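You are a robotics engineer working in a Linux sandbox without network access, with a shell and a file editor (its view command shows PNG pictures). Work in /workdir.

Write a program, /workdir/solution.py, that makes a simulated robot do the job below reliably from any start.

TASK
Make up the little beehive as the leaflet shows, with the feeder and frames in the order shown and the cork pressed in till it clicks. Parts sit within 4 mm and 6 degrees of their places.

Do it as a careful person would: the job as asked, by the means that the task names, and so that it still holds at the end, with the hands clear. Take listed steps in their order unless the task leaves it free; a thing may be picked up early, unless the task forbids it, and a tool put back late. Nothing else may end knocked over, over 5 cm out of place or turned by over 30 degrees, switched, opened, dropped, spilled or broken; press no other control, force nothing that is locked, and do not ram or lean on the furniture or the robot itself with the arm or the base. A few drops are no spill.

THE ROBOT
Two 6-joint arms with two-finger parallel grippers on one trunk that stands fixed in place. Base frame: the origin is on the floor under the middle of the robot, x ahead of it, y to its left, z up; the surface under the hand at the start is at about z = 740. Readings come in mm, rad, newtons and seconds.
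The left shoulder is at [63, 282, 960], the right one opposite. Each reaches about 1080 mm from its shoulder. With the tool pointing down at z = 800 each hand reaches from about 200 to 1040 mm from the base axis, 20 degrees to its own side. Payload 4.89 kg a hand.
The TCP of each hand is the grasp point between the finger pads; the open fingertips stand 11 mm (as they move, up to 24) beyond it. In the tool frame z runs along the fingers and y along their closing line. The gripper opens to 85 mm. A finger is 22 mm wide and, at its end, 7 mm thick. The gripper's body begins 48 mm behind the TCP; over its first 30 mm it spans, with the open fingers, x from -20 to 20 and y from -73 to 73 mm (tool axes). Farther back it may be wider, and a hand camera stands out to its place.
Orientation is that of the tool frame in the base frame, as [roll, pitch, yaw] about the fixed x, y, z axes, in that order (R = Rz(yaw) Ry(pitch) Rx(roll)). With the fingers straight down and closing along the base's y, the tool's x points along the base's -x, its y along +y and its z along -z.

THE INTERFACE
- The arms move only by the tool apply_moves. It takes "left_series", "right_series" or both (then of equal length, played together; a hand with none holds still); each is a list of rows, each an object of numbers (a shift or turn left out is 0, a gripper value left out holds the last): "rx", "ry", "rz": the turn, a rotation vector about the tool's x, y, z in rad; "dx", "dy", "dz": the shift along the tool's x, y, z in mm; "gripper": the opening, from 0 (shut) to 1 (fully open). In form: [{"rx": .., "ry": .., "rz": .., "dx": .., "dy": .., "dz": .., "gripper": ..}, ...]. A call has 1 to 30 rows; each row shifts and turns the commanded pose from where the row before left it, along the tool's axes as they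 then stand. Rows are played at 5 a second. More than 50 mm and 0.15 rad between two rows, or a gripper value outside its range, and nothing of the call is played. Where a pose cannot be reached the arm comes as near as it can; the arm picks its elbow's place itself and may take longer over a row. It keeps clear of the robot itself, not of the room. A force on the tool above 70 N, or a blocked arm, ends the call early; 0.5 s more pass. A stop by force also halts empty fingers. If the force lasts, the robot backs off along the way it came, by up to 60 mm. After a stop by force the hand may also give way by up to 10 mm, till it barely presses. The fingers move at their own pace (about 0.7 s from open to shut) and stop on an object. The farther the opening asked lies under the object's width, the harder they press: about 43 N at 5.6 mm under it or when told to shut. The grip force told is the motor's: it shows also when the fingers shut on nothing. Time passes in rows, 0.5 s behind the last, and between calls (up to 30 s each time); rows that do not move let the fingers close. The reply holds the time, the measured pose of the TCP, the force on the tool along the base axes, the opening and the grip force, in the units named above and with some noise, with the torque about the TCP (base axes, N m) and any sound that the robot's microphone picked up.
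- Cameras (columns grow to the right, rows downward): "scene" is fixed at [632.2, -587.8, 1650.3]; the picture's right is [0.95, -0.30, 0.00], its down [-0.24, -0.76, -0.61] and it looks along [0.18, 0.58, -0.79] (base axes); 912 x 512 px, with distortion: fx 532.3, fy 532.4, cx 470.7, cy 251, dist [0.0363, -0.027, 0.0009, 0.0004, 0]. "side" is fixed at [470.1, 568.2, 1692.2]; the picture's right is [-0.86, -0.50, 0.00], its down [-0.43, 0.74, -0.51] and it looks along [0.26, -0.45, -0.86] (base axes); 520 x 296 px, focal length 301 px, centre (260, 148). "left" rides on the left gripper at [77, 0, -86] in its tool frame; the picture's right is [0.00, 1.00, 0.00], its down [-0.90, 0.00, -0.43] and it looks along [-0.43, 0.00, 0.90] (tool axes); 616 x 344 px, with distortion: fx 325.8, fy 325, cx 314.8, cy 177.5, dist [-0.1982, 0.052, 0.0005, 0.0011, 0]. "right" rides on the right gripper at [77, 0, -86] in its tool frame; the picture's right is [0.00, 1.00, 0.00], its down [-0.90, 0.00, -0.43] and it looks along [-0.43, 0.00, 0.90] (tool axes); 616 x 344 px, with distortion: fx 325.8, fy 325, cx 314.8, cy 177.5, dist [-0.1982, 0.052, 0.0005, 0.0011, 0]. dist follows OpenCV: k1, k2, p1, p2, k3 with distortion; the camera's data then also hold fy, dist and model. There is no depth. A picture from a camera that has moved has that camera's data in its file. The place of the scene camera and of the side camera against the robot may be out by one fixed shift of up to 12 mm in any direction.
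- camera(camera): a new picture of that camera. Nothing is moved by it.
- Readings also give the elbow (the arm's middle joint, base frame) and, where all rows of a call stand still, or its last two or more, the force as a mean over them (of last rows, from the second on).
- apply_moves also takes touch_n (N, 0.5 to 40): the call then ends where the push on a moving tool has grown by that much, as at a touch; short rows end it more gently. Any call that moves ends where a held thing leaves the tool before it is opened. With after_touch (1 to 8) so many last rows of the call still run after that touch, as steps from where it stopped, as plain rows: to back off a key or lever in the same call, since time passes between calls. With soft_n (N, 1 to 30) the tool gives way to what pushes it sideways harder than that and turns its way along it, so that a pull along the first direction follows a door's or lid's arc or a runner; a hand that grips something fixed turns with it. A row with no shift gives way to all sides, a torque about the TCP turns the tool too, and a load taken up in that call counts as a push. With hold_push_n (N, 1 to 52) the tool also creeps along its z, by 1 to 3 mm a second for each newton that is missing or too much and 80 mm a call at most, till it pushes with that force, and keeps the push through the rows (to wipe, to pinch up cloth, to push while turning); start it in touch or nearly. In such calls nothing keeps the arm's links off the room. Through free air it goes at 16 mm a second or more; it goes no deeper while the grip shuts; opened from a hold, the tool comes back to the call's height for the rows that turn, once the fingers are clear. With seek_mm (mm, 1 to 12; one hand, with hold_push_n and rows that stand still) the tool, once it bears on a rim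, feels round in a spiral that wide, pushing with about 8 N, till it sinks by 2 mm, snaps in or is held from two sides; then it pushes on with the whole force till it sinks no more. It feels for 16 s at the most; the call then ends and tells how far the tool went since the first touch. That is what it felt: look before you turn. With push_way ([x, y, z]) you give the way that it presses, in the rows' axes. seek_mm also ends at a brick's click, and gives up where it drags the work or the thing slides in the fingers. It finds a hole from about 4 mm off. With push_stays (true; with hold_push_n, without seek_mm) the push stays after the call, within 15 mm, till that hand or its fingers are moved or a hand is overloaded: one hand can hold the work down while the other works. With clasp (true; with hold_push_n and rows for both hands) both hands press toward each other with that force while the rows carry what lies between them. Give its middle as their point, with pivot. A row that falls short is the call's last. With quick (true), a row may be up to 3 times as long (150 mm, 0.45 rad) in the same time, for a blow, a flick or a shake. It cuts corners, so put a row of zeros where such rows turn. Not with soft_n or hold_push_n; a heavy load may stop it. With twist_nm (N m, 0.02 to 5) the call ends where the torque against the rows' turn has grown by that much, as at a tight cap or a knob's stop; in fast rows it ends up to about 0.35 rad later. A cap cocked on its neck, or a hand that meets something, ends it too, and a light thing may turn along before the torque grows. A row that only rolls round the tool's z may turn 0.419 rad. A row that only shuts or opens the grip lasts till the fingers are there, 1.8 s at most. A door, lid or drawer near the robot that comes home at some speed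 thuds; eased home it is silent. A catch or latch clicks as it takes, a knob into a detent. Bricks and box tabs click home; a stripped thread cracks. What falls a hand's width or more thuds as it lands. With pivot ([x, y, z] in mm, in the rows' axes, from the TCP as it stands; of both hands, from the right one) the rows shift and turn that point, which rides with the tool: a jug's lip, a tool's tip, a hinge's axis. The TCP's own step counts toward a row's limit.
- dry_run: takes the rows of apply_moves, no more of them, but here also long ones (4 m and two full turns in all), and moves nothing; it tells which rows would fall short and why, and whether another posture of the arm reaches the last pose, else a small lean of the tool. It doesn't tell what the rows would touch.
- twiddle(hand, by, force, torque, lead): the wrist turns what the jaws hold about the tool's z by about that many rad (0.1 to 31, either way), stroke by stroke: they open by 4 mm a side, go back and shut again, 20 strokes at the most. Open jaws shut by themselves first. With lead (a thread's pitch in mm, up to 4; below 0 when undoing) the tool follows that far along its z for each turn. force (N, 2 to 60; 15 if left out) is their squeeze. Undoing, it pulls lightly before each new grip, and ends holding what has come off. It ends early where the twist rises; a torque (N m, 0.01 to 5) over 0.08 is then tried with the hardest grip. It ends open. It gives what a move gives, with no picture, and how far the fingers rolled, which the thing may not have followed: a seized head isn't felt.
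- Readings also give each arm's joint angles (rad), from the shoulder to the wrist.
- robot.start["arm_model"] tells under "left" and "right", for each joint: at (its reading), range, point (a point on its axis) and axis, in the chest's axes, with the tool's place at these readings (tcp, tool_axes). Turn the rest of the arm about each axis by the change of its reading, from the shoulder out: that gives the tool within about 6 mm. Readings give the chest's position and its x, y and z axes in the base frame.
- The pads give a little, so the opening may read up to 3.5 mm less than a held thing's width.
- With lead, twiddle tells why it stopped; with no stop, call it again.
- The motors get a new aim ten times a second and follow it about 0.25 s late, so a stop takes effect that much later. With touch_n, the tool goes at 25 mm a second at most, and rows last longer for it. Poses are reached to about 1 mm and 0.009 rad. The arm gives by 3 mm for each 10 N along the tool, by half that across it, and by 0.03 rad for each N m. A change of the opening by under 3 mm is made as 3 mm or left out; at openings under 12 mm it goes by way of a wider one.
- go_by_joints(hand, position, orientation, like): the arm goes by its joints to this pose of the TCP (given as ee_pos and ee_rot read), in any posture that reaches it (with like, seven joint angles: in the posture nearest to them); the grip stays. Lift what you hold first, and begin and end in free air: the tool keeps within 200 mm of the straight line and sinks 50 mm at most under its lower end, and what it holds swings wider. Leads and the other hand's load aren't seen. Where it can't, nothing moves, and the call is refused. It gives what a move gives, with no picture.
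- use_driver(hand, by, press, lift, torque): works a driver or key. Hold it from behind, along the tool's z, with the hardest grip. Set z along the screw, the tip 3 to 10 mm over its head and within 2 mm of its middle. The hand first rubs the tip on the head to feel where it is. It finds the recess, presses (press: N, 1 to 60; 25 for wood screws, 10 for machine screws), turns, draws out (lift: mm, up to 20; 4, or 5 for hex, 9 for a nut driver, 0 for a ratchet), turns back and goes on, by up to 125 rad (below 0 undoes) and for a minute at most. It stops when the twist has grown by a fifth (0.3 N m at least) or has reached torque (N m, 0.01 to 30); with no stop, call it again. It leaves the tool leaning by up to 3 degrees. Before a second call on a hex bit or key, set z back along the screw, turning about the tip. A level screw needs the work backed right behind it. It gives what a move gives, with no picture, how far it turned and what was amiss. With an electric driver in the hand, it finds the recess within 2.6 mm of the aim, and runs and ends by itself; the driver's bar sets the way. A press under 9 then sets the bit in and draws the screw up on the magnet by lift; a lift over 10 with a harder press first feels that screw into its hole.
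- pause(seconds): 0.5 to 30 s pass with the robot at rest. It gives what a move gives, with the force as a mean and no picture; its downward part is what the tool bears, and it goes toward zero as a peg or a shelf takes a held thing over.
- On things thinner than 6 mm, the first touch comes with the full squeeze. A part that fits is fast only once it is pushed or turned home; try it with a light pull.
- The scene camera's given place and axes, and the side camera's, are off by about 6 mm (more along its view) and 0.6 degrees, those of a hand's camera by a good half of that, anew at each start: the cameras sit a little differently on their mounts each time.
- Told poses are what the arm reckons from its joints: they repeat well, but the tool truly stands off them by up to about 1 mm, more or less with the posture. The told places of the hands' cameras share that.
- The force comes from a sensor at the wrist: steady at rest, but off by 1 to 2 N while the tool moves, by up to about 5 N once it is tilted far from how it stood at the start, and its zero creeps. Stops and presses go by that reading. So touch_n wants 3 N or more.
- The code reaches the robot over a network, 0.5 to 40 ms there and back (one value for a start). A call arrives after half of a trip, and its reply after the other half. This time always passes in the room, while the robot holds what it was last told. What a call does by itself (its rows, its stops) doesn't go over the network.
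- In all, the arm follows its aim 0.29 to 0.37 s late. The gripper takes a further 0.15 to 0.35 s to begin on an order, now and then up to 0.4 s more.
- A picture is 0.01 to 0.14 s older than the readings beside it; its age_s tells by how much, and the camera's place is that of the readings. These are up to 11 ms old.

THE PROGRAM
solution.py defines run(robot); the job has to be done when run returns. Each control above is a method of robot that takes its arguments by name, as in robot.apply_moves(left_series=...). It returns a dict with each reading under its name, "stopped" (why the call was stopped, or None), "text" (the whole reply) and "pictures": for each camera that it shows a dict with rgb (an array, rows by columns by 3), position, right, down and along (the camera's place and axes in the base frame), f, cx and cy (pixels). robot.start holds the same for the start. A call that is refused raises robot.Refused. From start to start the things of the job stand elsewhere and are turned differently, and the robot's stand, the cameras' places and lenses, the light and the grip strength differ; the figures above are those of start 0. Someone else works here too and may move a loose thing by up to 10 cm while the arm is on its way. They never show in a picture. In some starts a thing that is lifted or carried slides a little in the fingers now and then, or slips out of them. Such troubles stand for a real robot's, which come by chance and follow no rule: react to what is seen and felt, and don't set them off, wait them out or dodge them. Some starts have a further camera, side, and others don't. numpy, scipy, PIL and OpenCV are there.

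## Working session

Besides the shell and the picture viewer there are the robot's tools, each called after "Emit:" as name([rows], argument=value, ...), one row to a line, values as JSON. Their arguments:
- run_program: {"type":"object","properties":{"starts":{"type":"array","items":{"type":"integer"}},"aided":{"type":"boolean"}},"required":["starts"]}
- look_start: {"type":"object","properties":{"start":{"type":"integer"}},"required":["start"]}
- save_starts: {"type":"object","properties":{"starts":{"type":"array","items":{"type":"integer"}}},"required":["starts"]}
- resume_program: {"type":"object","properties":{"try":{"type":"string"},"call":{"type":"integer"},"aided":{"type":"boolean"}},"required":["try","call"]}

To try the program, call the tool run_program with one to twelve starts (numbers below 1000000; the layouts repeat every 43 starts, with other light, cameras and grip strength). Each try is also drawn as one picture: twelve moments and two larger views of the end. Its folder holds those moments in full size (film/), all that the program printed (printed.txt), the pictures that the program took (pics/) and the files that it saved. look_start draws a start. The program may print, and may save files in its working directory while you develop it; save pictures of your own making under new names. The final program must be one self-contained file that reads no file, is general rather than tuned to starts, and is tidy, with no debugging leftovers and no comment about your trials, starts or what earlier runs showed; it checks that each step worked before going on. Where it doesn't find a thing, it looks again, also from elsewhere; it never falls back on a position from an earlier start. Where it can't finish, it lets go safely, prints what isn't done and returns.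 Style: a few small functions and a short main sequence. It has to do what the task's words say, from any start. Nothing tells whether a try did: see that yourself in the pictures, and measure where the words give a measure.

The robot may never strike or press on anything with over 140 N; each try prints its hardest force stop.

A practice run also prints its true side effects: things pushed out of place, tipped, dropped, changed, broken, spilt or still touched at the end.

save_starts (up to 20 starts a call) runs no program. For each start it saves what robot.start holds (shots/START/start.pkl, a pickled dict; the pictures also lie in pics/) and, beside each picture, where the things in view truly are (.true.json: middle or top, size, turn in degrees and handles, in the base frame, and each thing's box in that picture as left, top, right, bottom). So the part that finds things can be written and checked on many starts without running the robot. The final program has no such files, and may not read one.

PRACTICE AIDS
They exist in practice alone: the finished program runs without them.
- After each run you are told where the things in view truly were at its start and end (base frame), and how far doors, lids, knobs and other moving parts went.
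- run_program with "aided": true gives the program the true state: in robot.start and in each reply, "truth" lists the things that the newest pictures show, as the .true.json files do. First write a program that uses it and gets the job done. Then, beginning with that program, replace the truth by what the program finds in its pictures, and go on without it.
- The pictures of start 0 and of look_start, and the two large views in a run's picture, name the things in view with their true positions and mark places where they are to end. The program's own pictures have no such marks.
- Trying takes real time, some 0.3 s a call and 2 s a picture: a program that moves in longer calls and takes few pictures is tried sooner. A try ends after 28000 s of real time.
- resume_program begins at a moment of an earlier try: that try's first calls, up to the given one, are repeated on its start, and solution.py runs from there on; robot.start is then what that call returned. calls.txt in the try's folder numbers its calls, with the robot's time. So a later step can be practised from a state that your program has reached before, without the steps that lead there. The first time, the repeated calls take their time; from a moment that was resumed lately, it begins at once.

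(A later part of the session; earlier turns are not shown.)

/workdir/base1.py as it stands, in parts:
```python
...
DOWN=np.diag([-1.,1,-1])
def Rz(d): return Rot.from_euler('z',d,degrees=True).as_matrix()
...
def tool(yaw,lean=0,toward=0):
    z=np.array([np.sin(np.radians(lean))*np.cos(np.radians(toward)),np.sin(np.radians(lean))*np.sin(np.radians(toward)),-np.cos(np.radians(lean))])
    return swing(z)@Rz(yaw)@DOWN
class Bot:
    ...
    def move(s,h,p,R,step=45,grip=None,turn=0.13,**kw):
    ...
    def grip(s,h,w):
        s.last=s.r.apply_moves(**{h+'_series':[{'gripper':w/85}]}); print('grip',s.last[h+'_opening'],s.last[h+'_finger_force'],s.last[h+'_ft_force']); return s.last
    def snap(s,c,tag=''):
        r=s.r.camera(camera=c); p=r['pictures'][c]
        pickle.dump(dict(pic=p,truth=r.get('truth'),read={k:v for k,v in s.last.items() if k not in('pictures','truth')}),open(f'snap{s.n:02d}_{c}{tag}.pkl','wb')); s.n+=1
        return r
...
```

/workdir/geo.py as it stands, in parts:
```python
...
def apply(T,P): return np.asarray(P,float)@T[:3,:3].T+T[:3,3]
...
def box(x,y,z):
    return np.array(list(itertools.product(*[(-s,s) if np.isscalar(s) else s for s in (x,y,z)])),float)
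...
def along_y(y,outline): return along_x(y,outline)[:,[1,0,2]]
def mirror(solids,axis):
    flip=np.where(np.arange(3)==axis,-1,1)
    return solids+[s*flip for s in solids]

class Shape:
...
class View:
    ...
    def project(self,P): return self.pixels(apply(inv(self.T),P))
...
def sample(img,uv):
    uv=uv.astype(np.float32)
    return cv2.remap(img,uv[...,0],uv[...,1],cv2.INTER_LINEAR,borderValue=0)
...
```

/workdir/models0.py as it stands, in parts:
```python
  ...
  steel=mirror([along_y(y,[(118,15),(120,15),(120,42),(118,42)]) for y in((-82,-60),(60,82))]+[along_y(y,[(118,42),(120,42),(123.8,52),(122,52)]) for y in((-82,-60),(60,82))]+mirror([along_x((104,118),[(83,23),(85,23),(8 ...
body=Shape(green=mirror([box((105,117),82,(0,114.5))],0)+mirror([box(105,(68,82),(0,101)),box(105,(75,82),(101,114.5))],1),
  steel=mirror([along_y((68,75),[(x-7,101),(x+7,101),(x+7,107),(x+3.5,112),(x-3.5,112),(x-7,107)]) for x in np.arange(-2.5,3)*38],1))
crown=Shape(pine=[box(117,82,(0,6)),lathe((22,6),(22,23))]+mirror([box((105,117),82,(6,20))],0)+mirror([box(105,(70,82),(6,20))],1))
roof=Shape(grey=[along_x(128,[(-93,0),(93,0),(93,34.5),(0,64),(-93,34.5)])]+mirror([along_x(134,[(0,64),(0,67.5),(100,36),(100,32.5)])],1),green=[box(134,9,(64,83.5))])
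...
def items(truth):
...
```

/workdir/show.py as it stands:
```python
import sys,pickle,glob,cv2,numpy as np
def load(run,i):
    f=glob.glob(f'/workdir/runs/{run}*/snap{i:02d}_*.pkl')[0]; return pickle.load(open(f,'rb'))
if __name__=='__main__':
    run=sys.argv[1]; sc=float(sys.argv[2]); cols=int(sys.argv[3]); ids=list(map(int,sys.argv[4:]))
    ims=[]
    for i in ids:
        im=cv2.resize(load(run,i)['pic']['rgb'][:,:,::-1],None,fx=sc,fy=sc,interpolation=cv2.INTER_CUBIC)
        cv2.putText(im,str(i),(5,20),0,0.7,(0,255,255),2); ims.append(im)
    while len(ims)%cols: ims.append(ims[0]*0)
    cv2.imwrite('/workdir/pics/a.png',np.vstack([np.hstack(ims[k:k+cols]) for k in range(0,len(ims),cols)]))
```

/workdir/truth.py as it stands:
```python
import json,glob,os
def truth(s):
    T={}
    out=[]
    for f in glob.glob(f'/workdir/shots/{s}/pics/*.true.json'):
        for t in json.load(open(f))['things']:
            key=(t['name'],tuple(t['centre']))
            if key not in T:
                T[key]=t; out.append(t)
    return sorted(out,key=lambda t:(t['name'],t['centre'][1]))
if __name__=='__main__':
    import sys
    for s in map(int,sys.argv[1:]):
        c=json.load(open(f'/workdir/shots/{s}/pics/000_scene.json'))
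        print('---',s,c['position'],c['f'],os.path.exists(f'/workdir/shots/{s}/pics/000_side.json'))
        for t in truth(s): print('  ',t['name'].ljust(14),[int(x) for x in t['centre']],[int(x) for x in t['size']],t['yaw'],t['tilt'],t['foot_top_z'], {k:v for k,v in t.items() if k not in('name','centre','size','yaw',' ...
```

View /workdir/pics/a.png

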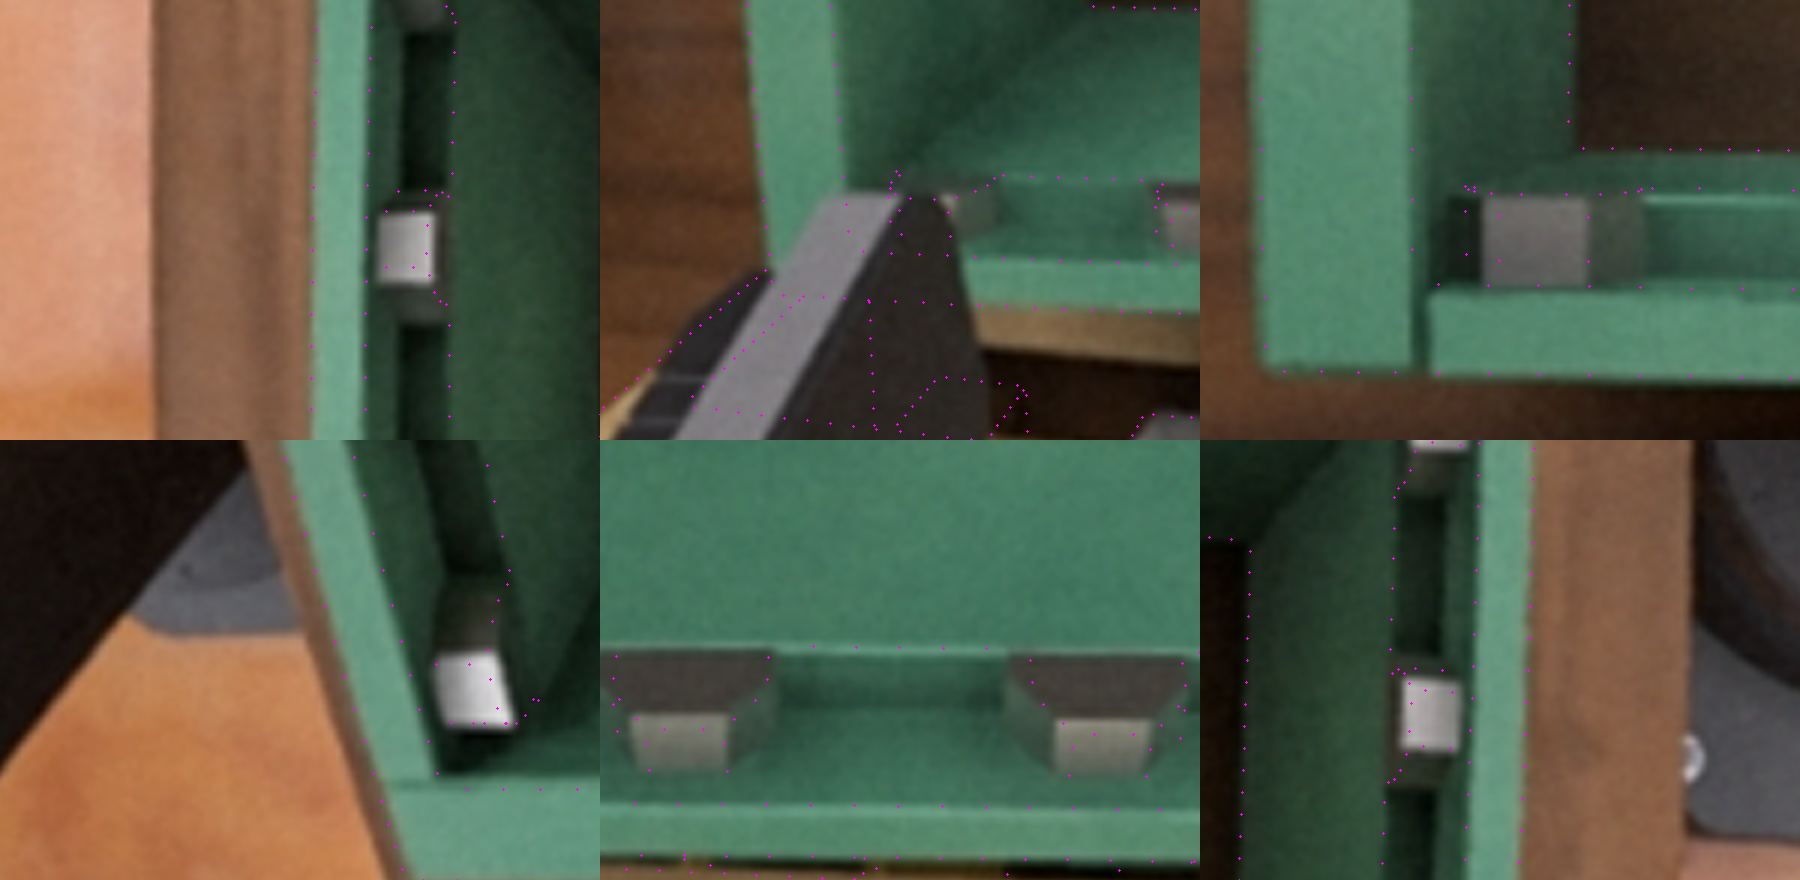

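```bash
cd /workdir; python3 - <<'E'
s=open('models0.py').read()
a=s.index('body=Shape'); b=s.index('crown=Shape')
s=s[:a]+'''body=Shape(green=mirror([box((103,117),82,(0,115))],0)+mirror([box(103,(68,82),(0,101)),box(103,(75,82),(101,115))],1),
  steel=mirror([along_y((68,75),[(x-7.5,101),(x+7.5,101),(x+7.5,105),(x+4,111),(x-4,111),(x-7.5,105)]) for x in np.arange(-2.5,3)*38],1))
'''+s[b:]
open('models0.py','w').write(s)
E
cat base1.py > solution.py; cat >> solution.py <<'E'
def run(robot):
    b=Bot(robot)
    def at(c,yaw,p): return np.array(c,float)+Rz(yaw)@np.array(p,float)
    def odd(r):
        return [l for l in r['text'].split('\n') if not l.startswith(('left_','right_','chest','t:','right joints','left joints'))],[k for k in r if not k.startswith(('left','right','chest')) and k not in('t','text','stopped','truth','pictures')]
    def tr(*names):
        r=robot.camera(camera='scene')
        print([(t['name'],t['centre'],t['yaw'],t['tilt'],t['foot_top_z']) for t in r['truth'] if t['name'] in names])
    def rows(rs,**kw):
        b.last=r=robot.apply_moves(right_series=rs,**kw); print(rs[0],len(rs),kw,r['right_ee_pos'],r['right_ee_rot'],r['right_ft_force'],r['t'],odd(r))
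    b.move('left',[450,500,1100],DOWN)
    h='right'; b.move(h,[600,-200,950],DOWN)
    for k in range(3): rows([{}])
    b.last=r=robot.pause(seconds=2); print(r['right_ee_pos'],r['right_ee_rot'])
    for d in (1,1,1,-1,-1,-1,.4,.4,-.4,-.4,20,-20,20,-20): rows([{'dx':d}])
    for d in (20,-20,20,-20): rows([{'dx':d},{},{},{}])
    C=[524.3,-308.6,740]
    R=tool(0); P=np.array([779.5,-7.2,740+15+24.])
    b.move(h,P+[0,0,200],R,grip=55); b.move(h,P,R); b.grip(h,0); b.move(h,P+[0,0,200],R)
    b.move(h,[600,-100,950],tool(0)); b.move('left',[600,20,985],tool(-90,80,-90)); b.snap('left'); b.move('left',[450,500,1100],DOWN)
    P=at(C,0,[0,0,23+24+1])
    b.move(h,P+[0,0,100],R);b.move(h,P+[0,0,20],R); b.snap(h)
    for k in range(14):
        rows([{'dz':2},{},{}])
        if b.last['right_ft_force'][2]>45: break
    tr('cork stopper','crown board')
    b.grip(h,50); b.move(h,P+[0,0,100],R); b.snap(h); b.move(h,P+[0,0,70],tool(0,30,0)); b.snap(h); tr('cork stopper','crown board')
    b.move(h,[600,-200,1050],tool(0),grip=85)
    b.move('left',[600,60,1150],tool(-90,80,-90)); b.snap('left')
    b.move(h,[600,-200,1050],tool(90)); b.snap('left')
    b.move(h,[600,-200,1050],tool(90),grip=30); b.move(h,[600,-200,1050],tool(90)); b.snap('left')
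    b.move('left',[600,160,1250],tool(-90,80,-90)); b.snap('left')
    b.move('left',[450,500,1100],DOWN)
    b.move(h,[700,-200,1050],tool(0),grip=0); b.grip(h,0); b.snap(h); b.snap('scene');b.snap('side')
E
```

```text
(no output)
```

Emit:
run_program(starts=[18], aided=true)

```text
start 18: the program ran to its end; ended at 91 s after 72 calls; force stops 0; side effects: none; picture: runs/008_start18/film.png
truly, at the start (base frame, mm): hive floor middle [550.0, 2.0, 766.0], turned -85.0 degrees; entrance bar middle [844.0, 33.0, 748.0], turned 87.0 degrees; hive body middle [553.0, 347.0, 797.0], turned -91.0 degrees; frame feeder middle [754.0, 259.0, 801.0], turned -94.0 degrees; honey frame middle [761.0, 347.0, 800.0], turned -94.0 degrees; brood frame middle [764.0, 391.0, 800.0], turned -94.0 degrees; brood frame middle [751.0, 215.0, 800.0], turned -94.0 degrees; honey frame middle [757.0, 303.0, 800.0], turned -94.0 degrees; crown board middle [525.0, -309.0, 751.0], turned 77.0 degrees; hive roof middle [747.0, -309.0, 782.0], turned -90.0 degrees; cork stopper middle [781.0, -8.0, 753.0], turned -51.0 degrees; frame holder middle [757.0, 303.0, 793.0], turned -94.0 degrees
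truly, at the end (base frame, mm): hive floor middle [550.0, 2.0, 766.0], turned -85.0 degrees; entrance bar middle [844.0, 33.0, 748.0], turned 87.0 degrees; hive body middle [553.0, 347.0, 797.0], turned -91.0 degrees; frame feeder middle [754.0, 259.0, 801.0], turned -94.0 degrees; honey frame middle [761.0, 347.0, 800.0], turned -94.0 degrees; brood frame middle [764.0, 391.0, 800.0], turned -94.0 degrees; brood frame middle [751.0, 215.0, 800.0], turned -94.0 degrees; honey frame middle [757.0, 303.0, 800.0], turned -94.0 degrees; crown board middle [525.0, -309.0, 751.0], turned 77.0 degrees; hive roof middle [747.0, -309.0, 782.0], turned -90.0 degrees; cork stopper middle [525.0, -309.0, 764.0], turned -52.0 degrees
5, -308.1, 800.1] [-3.141, 0.0, 3.142] [0.0, -0.4, -0.2] 51.4 ([], [])
{'dz': 2} 3 {} [524.6, -308.3, 798.1] [-3.141, 0.0, 3.142] [-0.3, -0.6, 0.4] 52.6 ([], [])
{'dz': 2} 3 {} [524.1, -308.2, 795.9] [-3.141, 0.0, 3.142] [-0.1, -0.4, -0.5] 53.9 ([], [])
{'dz': 2} 3 {} [524.3, -308.2, 793.9] [-3.141, 0.0, 3.142] [0.4, -0.4, 0.0] 55.2 ([], [])
{'dz': 2} 3 {} [524.1, -308.0, 792.1] [-3.141, 0.0, 3.142] [0.3, -0.9, -0.1] 56.5 ([], [])
{'dz': 2} 3 {} [524.3, -308.1, 791.5] [-3.141, 0.002, 3.142] [-0.6, -1.2, 3.8] 57.8 ([], [])
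{'dz': 2} 3 {} [524.4, -308.2, 791.4] [-3.141, 0.002, 3.142] [-1.7, -1.4, 7.4] 59.0 ([], [])
{'dz': 2} 3 {} [524.2, -308.3, 790.3] [-3.141, 0.0, 3.142] [-3.2, -1.4, 10.7] 60.3 (['heard: snap'], ['heard'])
{'dz': 2} 3 {} [524.2, -308.3, 790.2] [-3.141, 0.002, 3.142] [-3.9, -1.3, 16.1] 61.6 ([], [])
{'dz': 2} 3 {} [524.2, -308.3, 790.2] [-3.141, 0.002, 3.142] [-5.2, -1.5, 21.6] 62.9 ([], [])
{'dz': 2} 3 {} [524.4, -308.4, 789.6] [3.141, 0.003, -3.14] [-5.0, -1.5, 24.6] 64.1 ([], [])
[('crown board', [525.0, -309.0, 751.0], 77.0, 0, [740.0, 763.0]), ('cork stopper', [525.0, -309.0, 764.0], -52.0, 0, [751.0, 778.0])]
grip 50.4 0.1 [0.3, -0.8, 0.5]
right to [ 524. -309.  888.] err [ 0.2  0.1 -9.4] 0.2 m420 F [-0.3, -0.9, -0.9] T [0.12, -0.04, -0.02] o 50.4 t 67.1 
right to [ 524. -309.  858.] err [ 0.4 -0.3  0.3] 0.45 m561 F [0.4, -0.8, 1.1] T [0.07, 0.08, 0.06] o 50.4 t 68.8 
[('crown board', [525.0, -309.0, 751.0], 77.0, 0, [740.0, 763.0]), ('cork stopper', [525.0, -309.0, 764.0], -52.0, 0, [751.0, 778.0])]
right to [ 600. -200. 1050.] err [-0.7  0.9  0.8] 0.53 m243 F [0.3, -0.6, -1.0] T [0.06, 0.03, 0.0] o 85.3 t 70.8 
left to [ 600.   60. 1150.] err [-0.3 -0.7  0.5] 0.43 m315 F [-0.9, -1.2, -1.3] T [-0.18, -0.03, 0.17] o 85.3 t 75.2 
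right to [ 600. -200. 1050.] err [-0.7  0.4 -0.2] 0.21 m243 F [0.2, -0.5, -0.6] T [0.03, 0.01, 0.0] o 85.3 t 78.5 
right to [ 600. -200. 1050.] err [0.4 0.7 0.3] 0.18 m243 F [0.2, -0.4, -0.6] T [0.04, 0.03, 0.01] o 29.6 t 80.0 
right to [ 600. -200. 1050.] err [-0.5 -0.2  0. ] 0.18 m243 F [0.2, -0.4, -0.9] T [0.06, 0.02, 0.0] o 29.6 t 80.9 
left to [ 600.  160. 1250.] err [-1.  -0.3  0.7] 0.22 m202 F [-1.0, -2.0, -1.6] T [-0.21, -0.05, 0.15] o 85.3 t 82.4 
left to [ 450.  500. 1100.] err [ 2.2  1.3 -0.4] 0.33 m346 F [0.3, -0.3, -0.8] T [0.07, 0.03, 0.01] o 85.3 t 86.7 
right to [ 700. -200. 1050.] err [0.6 0.4 0.1] 0.36 m163 F [0.1, -0.7, -0.7] T [0.08, 0.01, 0.0] o 0.0 t 90.0 
grip 0.0 30.9 [0.1, -0.6, -1.0]
```

```bash
cd /workdir; sed -n 2,28p runs/008*/printed.txt | cut -c1-130; python3 show.py 008 1 3 0 1 3 4 5 6 7 8 2
```

```text
right to [ 600. -200.  950.] err [ 0.3 -0.3 -0.6] 0.15 m295 F [-0.4, -0.1, -0.5] T [-0.01, -0.07, 0.02] o 85.3 t 3.0 
{} 1 {} [600.1, -200.0, 949.7] [-3.141, 0.0, 3.142] [-0.5, 0.0, -0.5] 3.9 ([], [])
{} 1 {} [600.1, -200.0, 949.7] [-3.141, 0.0, 3.142] [-0.2, 0.0, -0.3] 4.8 ([], [])
{} 1 {} [600.1, -200.0, 949.7] [-3.141, 0.0, 3.142] [-0.4, -0.3, -0.4] 5.6 ([], [])
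[600.1, -200.0, 949.7] [-3.141, 0.0, 3.142]
{'dx': 1} 1 {} [598.8, -200.1, 949.7] [-3.141, 0.0, 3.142] [-0.3, -0.2, -0.2] 9.0 ([], [])
{'dx': 1} 1 {} [597.7, -199.6, 949.7] [-3.141, 0.0, 3.142] [0.0, 0.0, -0.2] 9.9 ([], [])
{'dx': 1} 1 {} [597.4, -200.4, 949.8] [-3.141, 0.0, 3.142] [0.2, -0.2, -0.6] 10.8 ([], [])
{'dx': -1} 1 {} [597.4, -200.3, 949.8] [-3.141, 0.0, 3.142] [0.5, -0.3, -0.6] 11.6 ([], [])
{'dx': -1} 1 {} [598.5, -200.2, 949.7] [-3.141, 0.0, 3.142] [0.3, -0.8, -0.3] 12.5 ([], [])
{'dx': -1} 1 {} [600.2, -200.0, 949.7] [-3.141, 0.0, 3.142] [0.0, -0.1, -0.1] 13.4 ([], [])
{'dx': 0.4} 1 {} [600.2, -200.1, 949.8] [-3.141, 0.0, 3.142] [0.5, 0.2, -0.4] 14.3 ([], [])
{'dx': 0.4} 1 {} [599.0, -200.0, 949.7] [-3.141, 0.0, 3.142] [0.4, -0.1, -0.3] 15.2 ([], [])
{'dx': -0.4} 1 {} [599.0, -200.0, 949.6] [-3.141, 0.0, 3.142] [0.4, -0.5, -0.3] 16.0 ([], [])
{'dx': -0.4} 1 {} [599.7, -200.7, 949.7] [-3.141, 0.0, 3.142] [0.1, -0.1, -0.2] 16.9 ([], [])
{'dx': 20} 1 {} [579.5, -200.1, 949.7] [-3.141, 0.002, 3.142] [0.7, -0.6, -0.2] 17.8 ([], [])
{'dx': -20} 1 {} [599.8, -199.9, 949.7] [-3.141, -0.002, 3.142] [-0.1, 0.0, -0.3] 18.7 ([], [])
{'dx': 20} 1 {} [580.0, -200.1, 949.6] [-3.141, 0.002, 3.142] [0.2, -0.7, -0.3] 19.5 ([], [])
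{'dx': -20} 1 {} [600.1, -200.2, 949.9] [-3.141, -0.002, 3.142] [-0.5, -0.4, 0.1] 20.4 ([], [])
{'dx': 20} 4 {} [580.3, -200.1, 950.0] [-3.141, 0.0, 3.142] [0.7, -0.4, -0.3] 21.9 ([], [])
{'dx': -20} 4 {} [600.1, -200.3, 950.2] [-3.141, 0.0, 3.142] [-0.1, -0.2, -0.4] 23.4 ([], [])
{'dx': 20} 4 {} [579.7, -200.0, 950.2] [-3.141, 0.0, 3.142] [1.0, -0.6, -0.9] 24.9 ([], [])
{'dx': -20} 4 {} [600.1, -200.0, 950.0] [-3.141, 0.0, 3.142] [0.0, 0.0, 0.0] 26.3 ([], [])
right to [780.  -7. 979.] err [-0.2  0.  -1. ] 0.15 m52 F [0.0, -0.8, -0.9] T [0.09, -0.02, 0.01] o 55.1 t 28.2 
right to [780.  -7. 779.] err [0.8 0.1 0.6] 0.04 m95 F [0.2, -0.3, -0.3] T [0.03, 0.03, 0.0] o 55.1 t 29.9 
grip 31.7 38.1 [-0.3, -0.5, -0.2]
right to [780.  -7. 979.] err [-0.5 -0.2  0.5] 0.04 m52 F [0.5, 0.0, -0.8] T [-0.03, 0.08, -0.02] o 31.7 t 33.0 
```

View /workdir/pics/a.png

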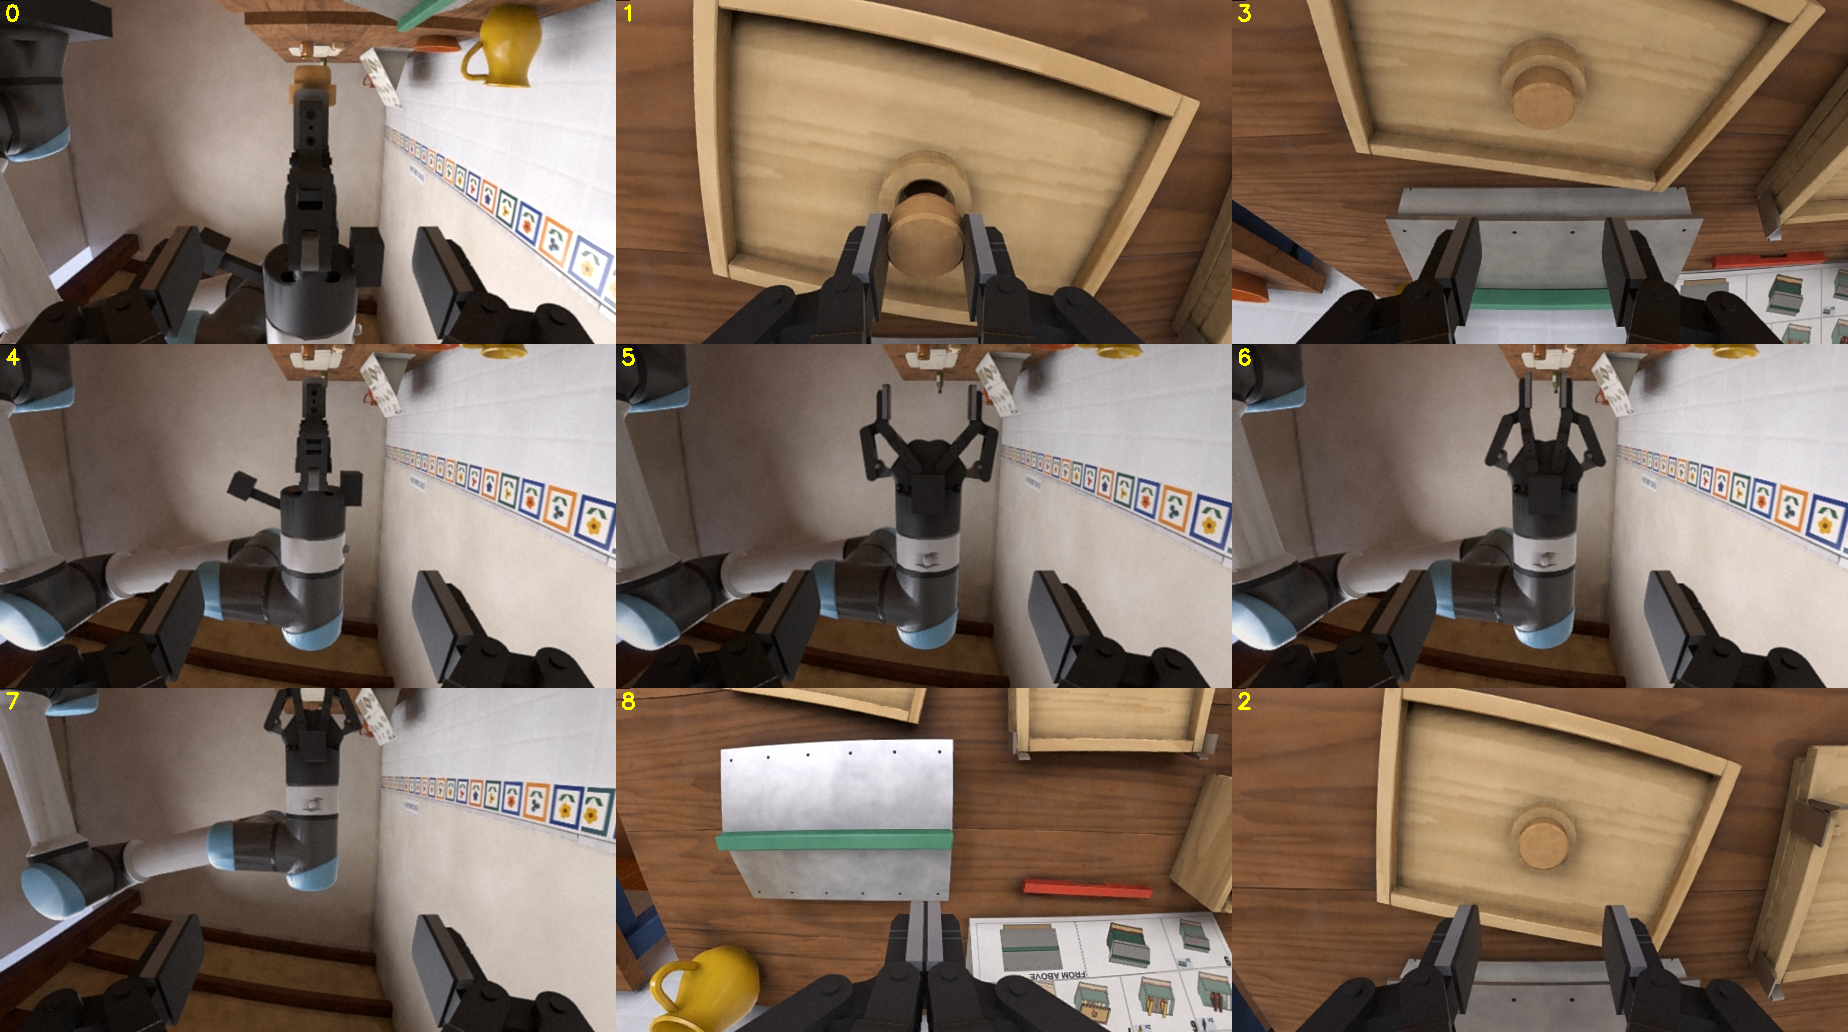

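```bash
cd /workdir
cat > ov2.py <<'E'
from fit0 import *
cal,Ts=pickle.load(open('fit0.pkl','rb'))
ims=[]
for i,ax,rng,sc in ((4,0,(-120,120,-320,40),2),(5,1,(-90,90,-320,40),2),(6,1,(-90,90,-320,40),2),(0,0,(-30,30,-30,60),8)):
    d=load('008',i); v=View(d['pic']); v.T=v.told@cal[1]
    T=np.eye(4); T[:3,:3]=Rotation.from_euler('xyz',d['read']['right_ee_rot']).as_matrix(); T[:3,3]=d['read']['right_ee_pos']
    u,z=np.meshgrid(np.arange(rng[0],rng[1],1/sc),np.arange(rng[2],rng[3],1/sc)); P=np.zeros(u.shape+(3,)); P[...,ax]=u; P[...,2]=z
    im=sample(((v.rgb/255.)**.6*255).astype(np.uint8)[:,:,::-1].copy(),v.project(apply(T,P)))
    st=20 if sc==2 else 10
    for a in range(-400,400,st):
        for b in range(-400,400,st): cv2.circle(im,(int((a-rng[0])*sc),int((b-rng[2])*sc)),3 if a==0 and b==0 else 1,(0,0,255) if a%100 and b%100 else (0,255,0),-1)
    ims.append(im)
cv2.imwrite('pics/a.png',np.hstack(ims))
E
python3 ov2.py
```

```text
(no output)
```

View /workdir/pics/a.png

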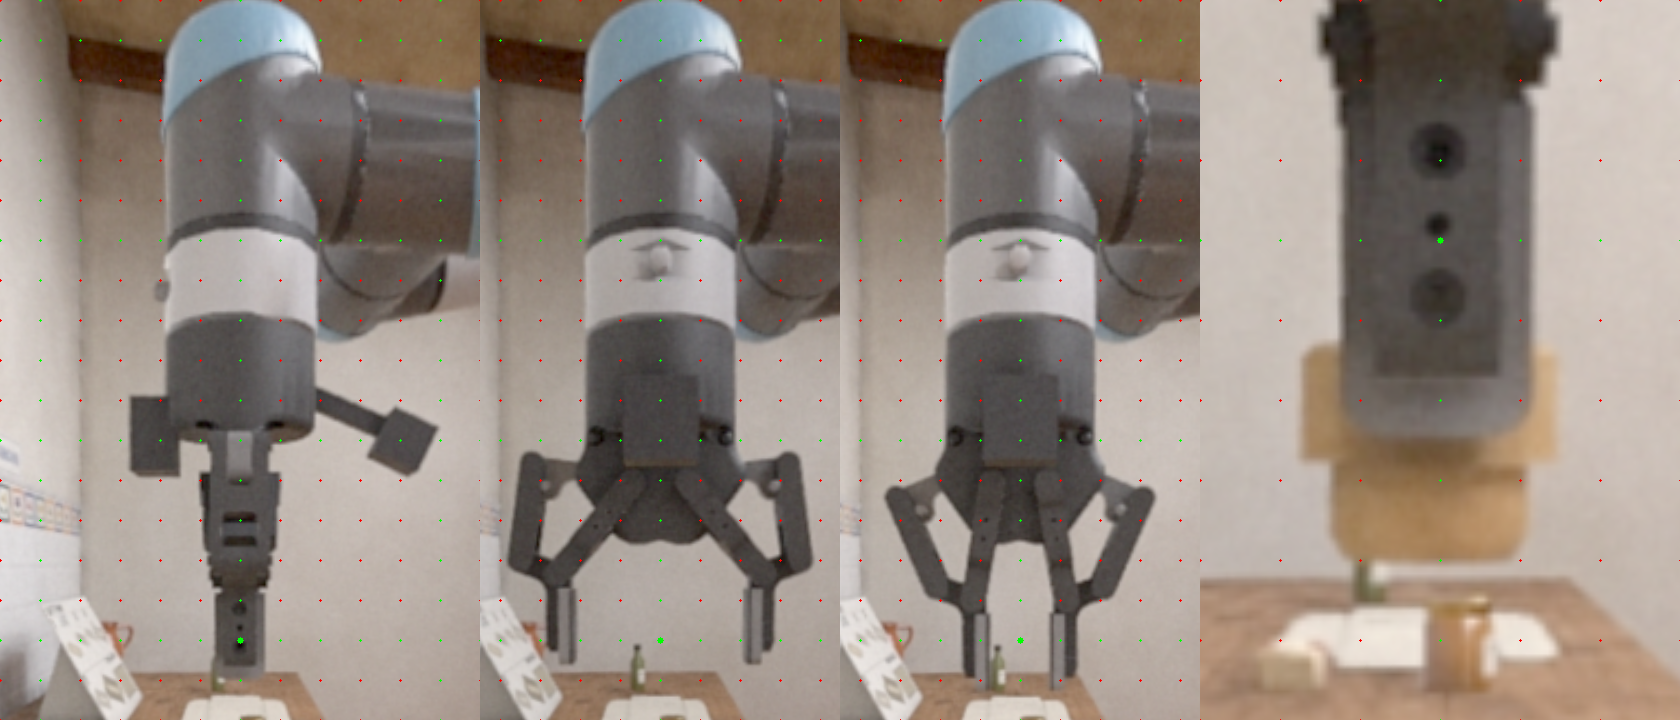

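```bash
cd /workdir; mkdir -p src
cat > src/a_geo.py <<'E'
"""Builds the little beehive of the leaflet, part by part, guided by the two hand cameras.

Every part is a small solid model. It is found by matching that model's edges and colours in
the pictures, taken by a grasp that is checked for reach and room, looked at in the hand, set
down by touch and then checked in its place. Lengths are in mm, angles in degrees, and poses
are 4 x 4 matrices in the base frame.
"""
from functools import lru_cache
from itertools import product

import cv2
import numpy as np
from numpy.linalg import inv, norm
from scipy.spatial import ConvexHull
from scipy.spatial.transform import Rotation

TABLE = 740.0
UP = np.array([0.0, 0.0, 1.0])


# ---------------------------------------------------------------- poses and solids

def pose(p=(0, 0, 0), rx=0, ry=0, rz=0):
    T = np.eye(4)
    T[:3, :3] = Rotation.from_euler("xyz", [rx, ry, rz], degrees=True).as_matrix()
    T[:3, 3] = p
    return T


def twist(x):
    """The pose of a shift and a rotation vector (rad)."""
    T = np.eye(4)
    T[:3, :3] = cv2.Rodrigues(np.array(x[3:], float))[0]
    T[:3, 3] = x[:3]
    return T


def untwist(T):
    return np.r_[T[:3, 3], Rotation.from_matrix(T[:3, :3]).as_rotvec()]


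def apply(T, points):
    return np.asarray(points, float) @ T[:3, :3].T + T[:3, 3]


def shifted(T, step):
    return twist(np.r_[step, 0, 0, 0]) @ T


def unit(v):
    return v / (norm(v, axis=-1, keepdims=True) + 1e-12)


def angle(a, b):
    return np.degrees(np.arccos(np.clip(a @ b, -1, 1)))


def heading(v):
    return np.degrees(np.arctan2(v[1], v[0]))


def swing(a, b):
    """The least turn that takes the direction a to b."""
    return twist(np.r_[0, 0, 0, unit(np.cross(a, b)) * np.radians(angle(a, b))])


def span(s):
    return (-s, s) if np.isscalar(s) else s


def box(x, y, z):
    return np.array(list(product(span(x), span(y), span(z))), float)


def disc(radius, z, sides=24):
    turns = np.linspace(0, 2 * np.pi, sides, endpoint=False)
    return np.array([(radius * np.cos(a), radius * np.sin(a), h) for a in turns for h in z])


def along_x(x, outline):
    return np.array([(end, y, z) for end in span(x) for y, z in outline], float)


def along_y(y, outline):
    return along_x(y, outline)[:, [1, 0, 2]]


def mirror(axis, *solids):
    return [*solids, *(s * np.where(np.arange(3) == axis, -1, 1) for s in solids)]


def hull_edges(corners, hull):
    """Points along a convex solid's edges, each with its direction and its two face normals."""
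    for i, neighbours in enumerate(hull.neighbors):
        for j in neighbours[neighbours > i]:
            n, m = hull.equations[[i, j], :3]
            if n @ m < 0.999:
                a, b = corners[np.intersect1d(hull.simplices[i], hull.simplices[j])]
                count = int(norm(b - a) / 4) + 1
                for t in (np.arange(count) + 0.5) / count:
                    yield a + (b - a) * t, unit(b - a), n, m


def hull_skin(corners, hull):
    """Points spread over a convex solid's faces, each with its normal."""
    for (a, b, c), plane in zip(corners[hull.simplices], hull.equations):
        for k in range(int(norm(np.cross(b - a, c - a)) / 130) + 1):
            s, t = (0.33 + 0.7549 * k) % 1, (0.33 + 0.5698 * k) % 1
            s, t = (s, t) if s + t < 1 else (1 - s, 1 - t)
            yield a + s * (b - a) + t * (c - a), plane[:3]


class Shape:
    """A union of convex solids, given as lists of corner arrays under their colours."""

    def __init__(self, **solids):
        self.solids = solids
        planes, edges, skin, colours = [], [], [], []
        for colour, group in solids.items():
            for corners in group:
                hull = ConvexHull(corners)
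                planes.append(np.unique(hull.equations.round(4), axis=0))
                edges += hull_edges(corners, hull)
                skin += hull_skin(corners, hull)
                colours += [colour] * (len(skin) - len(colours))
        self.first = np.cumsum([0] + [len(p) for p in planes[:-1]])
        self.planes = np.vstack(planes)
        edges, skin = np.array(edges), np.array(skin)
        p, _, n, m = edges.transpose(1, 0, 2)
        outer = np.ones(len(edges), bool)
        for a, b in ((n, m), (m, n)):
            past = unit(b - a * np.sum(a * b, 1, keepdims=True))
            outer &= (self.distance(p + 0.4 * a) > 0.2) & (self.distance(p + 0.4 * past - 0.1 * a) > 0)
        bare = self.distance(skin[:, 0] + 0.4 * skin[:, 1]) > 0.2
        self.edges, self.skin, self.colours = edges[outer], skin[bare], np.array(colours)[bare]
        self.points = np.vstack([self.edges[:, 0], self.skin[::3, 0]])
        self.corners = np.vstack([c for group in solids.values() for c in group])
        self.low, self.high = self.corners.min(0), self.corners.max(0)
        self.middle = (self.low + self.high) / 2
        self.radius = norm(self.corners - self.middle, axis=1).max()

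    def distance(self, points):
        """How far at least each point lies outside the shape; negative inside."""
        heights = self.planes[:, :3] @ points.T + self.planes[:, 3:]
        return np.maximum.reduceat(heights, self.first).min(0)

    def hides(self, eye, points):
        """Which of the points the shape hides from the eye."""
        rates = self.planes[:, :3] @ (points - eye).T
        hits = -(self.planes[:, :3] @ eye + self.planes[:, 3])[:, None] / np.where(rates == 0, 1e-9, rates)
        enter = np.maximum.reduceat(np.where(rates < 0, hits, 0), self.first)
        leave = np.minimum.reduceat(np.where(rates >= 0, hits, 9), self.first)
        mm = 1 / norm(points - eye, axis=1)
        return ((enter < leave - 0.3 * mm) & (enter < 1 - mm)).any(0)

    def seen_edges(self, eye):
        p, _, n, m = self.edges.transpose(1, 0, 2)
        a, b = np.sum(n * (eye - p), 1) > 0, np.sum(m * (eye - p), 1) > 0
        edges = self.edges[(a != b) | (a & b & (np.sum(n * m, 1) < 0.8))]
        return edges[~self.hides(eye, edges[:, 0])]

    def seen_skin(self, eye, least):
        """The skin points that face the eye by a cosine of at least so much, and their colours."""
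        facing = np.flatnonzero(np.sum(self.skin[:, 1] * unit(eye - self.skin[:, 0]), 1) > least)
        facing = facing[::len(facing) // 300 + 1]
        seen = facing[~self.hides(eye, self.skin[facing, 0])]
        return self.skin[seen, 0], self.colours[seen]
E
cat > src/b_parts.py <<'E'


# ---------------------------------------------------------------- the parts
# The hive's x runs along its long side and its entrance faces -y. A frame's origin is the
# middle of its top; that of every other part is the middle of its underside.

def guide(d, foot):
    """The outlines of a flared corner guide that stands d from the floor's middle."""
    return ([(d, foot), (d + 2, foot), (d + 2, 42), (d, 42)],
            [(d, 42), (d + 2, 42), (d + 5.8, 52), (d + 4, 52)])


def teeth(pitch, y, foot, half, top):
    outline = [(-half, foot), (half, foot), (half, foot + 4.5), (half - 3, top), (3 - half, top), (-half, foot + 4.5)]
    return mirror(1, *(along_y(y, outline) + (pitch * k, 0, 0) for k in np.arange(-2.5, 3)))


def frame(colour):
    return Shape(**{colour: [box(10, 74, (-10, 0))], "comb": [box(9, 60, (-96, -10))]})


FLOOR = Shape(
    pine=[box(117, (-122, 82), (13, 23)), box(103, (68, 82), (23, 39)),
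          *mirror(0, box((103, 117), 82, (23, 39)), box((91, 103), (-67, -60), (23, 34)),
                  box((101, 117), (-122, 82), (0, 13)))],
    steel=mirror(0, *mirror(1, *(along_y((60, 82), o) for o in guide(118, 15)),
                            *(along_x((104, 118), o) for o in guide(83, 23)))))
BAR = Shape(red=[box(102, 7, (6, 15.5)), *mirror(0, box((25, 102), 7, (0, 6)))])
BODY = Shape(
    green=[*mirror(0, box((103, 117), 82, (0, 115))),
           *mirror(1, box(103, (68, 82), (0, 101)), box(103, (75, 82), (101, 115)))],
    steel=teeth(38, (68, 75), 101, 7.5, 111))
FEEDER = Shape(white=[box(10, 74, (-10, 0)), box(11, 57.5, (-94.5, -26)), *mirror(1, box(10, (53, 57.5), (-26, -10)))])
BROOD, HONEY = frame("brown"), frame("yellow")
CROWN = Shape(pine=[box(117, 82, (0, 6)), disc(22, (6, 23)), *mirror(0, box((105, 117), 82, (6, 20))),
                    *mirror(1, box(105, (70, 82), (6, 20)))])
CORK = Shape(cork=[disc(12, (0, 12)), disc(16, (12, 26.5))])
ROOF = Shape(
    grey=[*mirror(0, along_x((122, 128), [(-93.5, 0), (93.5, 0), (93.5, 34.5), (0, 64), (-93.5, 34.5)])),
          *mirror(1, box(122, (87.5, 93.5), (0, 34.5)), along_x(134, [(0, 64), (0, 68), (100, 36.5), (100, 32.5)]))],
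    green=[box(134, 9, (64, 83))])
HOLDER = Shape(pine=[*mirror(0, box((116, 128), 82, (0, 98))), *mirror(1, box(116, (66, 82), (80, 98))),
                     *teeth(44, (65, 76), 98, 10.2, 106.5)])
LEAFLET = Shape(white=[apply(pose(rx=-25), box(210, (0, 3), (0, 292)))])
E
cat > src/d_arm.py <<'E'


# ---------------------------------------------------------------- the arms

SIDE = {"left": 1, "right": -1}
DOWN = pose(ry=180)
CAMERA = np.array([77.0, 0.0, -86.0])
UPPER_ARM, FOREARM = 425.0, 392.0


def arm_base(hand):
    return np.array([60.0, 420.0 * SIDE[hand], 960.0])


def fingertip(opening):
    """How far the fingertips stand beyond the TCP."""
    return np.sqrt(57.15 ** 2 - (opening / 2 - 5.2) ** 2) - 32.7


@lru_cache(maxsize=None)
def gripper(opening):
    h, tip = opening / 2, fingertip(opening)
    knee = -70 - 0.2 * opening
    links = [(h + 2, tip - 38), (h + 16, tip - 38), (h + 32, tip - 46), (69, knee + 3), (66, knee - 8), (6, -80)]
    return Shape(black=[
        *mirror(1, box(11, (h, h + 7.5), (tip - 38, tip)), box(7.5, (h + 7.5, h + 14), (tip - 38, tip - 6.5)),
                along_x(18, links)),
        box(20, 40, (-100, -48)), disc(39, (-170, -98), 8), box((-56, -30), 18, (-122, -82)),
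        box((38, 99), 17, (-126, -88))])


class Posture:
    """The arm's stand for a tool pose: its spare reach, wrist roll and link places."""

    def __init__(self, hand, T):
        base, z = arm_base(hand), T[:3, 2]
        hub = T[:3, 3] - 242 * z
        away = hub - base
        self.bearing = heading(away) + SIDE[hand] * np.degrees(np.arcsin(min(1, 134 / norm(away[:2]))))
        self.ahead = np.array([np.cos(np.radians(self.bearing)), np.sin(np.radians(self.bearing)), 0])
        across = np.array([-self.ahead[1], self.ahead[0], 0])
        out = unit(np.cross(z, across))
        wrist = hub - 100 * out
        end = wrist + 134 * SIDE[hand] * across
        stretch = norm(end - base)
        self.spare = UPPER_ARM + FOREARM - stretch
        self.roll = heading([-T[:3, 0] @ out, T[:3, 1] @ out])
        self.fine = self.spare > 4 and stretch > 230 and abs(self.roll) < 169 and abs(z @ across) < 0.9
        line = (end - base) / stretch
        along = min(UPPER_ARM, (stretch ** 2 + UPPER_ARM ** 2 - FOREARM ** 2) / (2 * stretch))
        elbow = base + along * line + np.sqrt(UPPER_ARM ** 2 - along ** 2) * np.cross(line, across)
        self.links = np.vstack([np.linspace(hub + 60 * z, hub - 25 * z, 3), np.linspace(hub, wrist - 25 * out, 4),
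                                np.linspace(wrist, end, 4), np.linspace(end, elbow, 10)])


def tool_pose(p, yaw, z=-UP):
    return shifted(swing(-UP, z) @ pose(rz=yaw) @ DOWN, p)


def tool_yaw(hand, T):
    """The tool's yaw, in the turn that the wrist's roll allows."""
    posture = Posture(hand, T)
    near = posture.bearing - posture.roll
    yaw = heading((inv(swing(-UP, T[:3, 2])) @ T @ DOWN)[:2, 0])
    return near + (yaw - near + 180) % 360 - 180


def between(hand, A, B, step=45):
    """The poses that lead from A to B, one a row."""
    a, b = tool_yaw(hand, A), tool_yaw(hand, B)
    turn = abs(b - a) + angle(A[:3, 2], B[:3, 2])
    count = int(max(norm(B[:3, 3] - A[:3, 3]) / step, turn / min(7.5, step / 4))) + 1
    return [tool_pose((1 - t) * A[:3, 3] + t * B[:3, 3], (1 - t) * a + t * b, unit((1 - t) * A[:3, 2] + t * B[:3, 2]))
            for t in np.arange(1, count + 1) / count]
E
cat > collect_tail.py <<'E'


import pickle
SIGHT = unit(np.array([-0.24, 0, 0.97]))
def view_pose(target, distance, yaw, bearing, slant):
    line = apply(pose(ry=-slant, rz=bearing), -UP)
    T = tool_pose((0,0,0), yaw)
    T = swing(apply(T, SIGHT), line) @ T
    return shifted(T, target - distance * line - apply(T, CAMERA))
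def run(robot):
    st={'r':robot.start}; out=[]
    def tool(h):
        r=st['r']; return pose(r[h+'_ee_pos'],*np.degrees(r[h+'_ee_rot']))
    def go(h,*W):
        A=tool(h); P=[A]
        for B in W: P+=between(h,P[-1],B)
        rows=[dict(zip(('dx','dy','dz','rx','ry','rz'),map(float,untwist(inv(a)@b)))) for a,b in zip(P,P[1:])]+[{}]
        for i in range(0,len(rows),30): st['r']=robot.apply_moves(**{h+'_series':rows[i:i+30]})
        e=untwist(inv(W[-1])@tool(h))
        if norm(e[:3])>3: print('ERR',h,e.round(2),st['r']['stopped'])
    def snap(h,tag):
        r=robot.camera(camera=h); out.append(dict(hand=h,tag=tag,pic=r['pictures'][h],truth=r['truth'],tool=tool(h),opening=st['r'][h+'_opening']))
    fl=[t for t in robot.start['truth'] if t['name']=='hive floor'][0]
    park=lambda h:tool_pose((380,540*SIDE[h],1120),0)
    go('right',park('right'))
    for h in('left','right'):
        s=SIDE[h]
        for (x,y),bearing,slant in(((560,380),0,6),((940,360),0,24),((880,40),-15,28),((600,40),-20,8)):
            T=view_pose(np.array([x,y*s,TABLE]),520,bearing*s,bearing*s,slant)
            print(h,T[:3,3].round(),round(Posture(h,T).spare))
            go(h,T); snap(h,'survey')
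        c=np.array(fl['centre']); b=heading(c-arm_base(h))
        for d in(-90,0,90):
            for k,slant in((1,20),(.6,25),(.4,33),(.2,40)):
                T=view_pose(c,300,b+d,b+d*k,slant)
                if Posture(h,T).fine and Posture(h,T).spare>15: break
            print(h,d,k,T[:3,3].round(),round(Posture(h,T).spare))
            go(h,T); snap(h,'floor')
        go(h,park(h))
    pickle.dump(out,open('views.pkl','wb'))
E
cat src/a_geo.py src/d_arm.py collect_tail.py > solution.py; cat src/a_geo.py src/b_parts.py src/d_arm.py > /tmp/t.py; cd /tmp; time python3 -c "
from t import *
for s in (FLOOR,BODY,CROWN,ROOF,HOLDER,LEAFLET,gripper(30)): print(len(s.planes),len(s.edges),len(s.skin),len(s.points))
print(tool_pose((0,0,0),0).round(2)); p=Posture('left',tool_pose((572.7,298.7,1050.3),0)); print(p.links[[6,10,-1]].round(),p.roll,p.spare,[fingertip(w).round(1) for w in (0,30,60,85)])
"
```

```text
144 1255 2381 2049
132 1144 3104 2179
56 778 1657 1331
44 1252 3119 2292
120 1444 1890 2074
6 724 3844 2006
68 1010 1239 1423
[[-1.  0.  0.  0.]
 [ 0.  1.  0.  0.]
 [-0.  0. -1.  0.]
 [ 0.  0.  0.  1.]]
[[ 448.  296. 1292.]
 [ 469.  430. 1292.]
 [  88.  421. 1384.]] 1.4235940067557848 289.6133948473248 [np.float64(24.2), np.float64(23.6), np.float64(18.8), np.float64(10.6)]
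real	0m0.994s
user	0m1.216s
sys	0m0.130s
```

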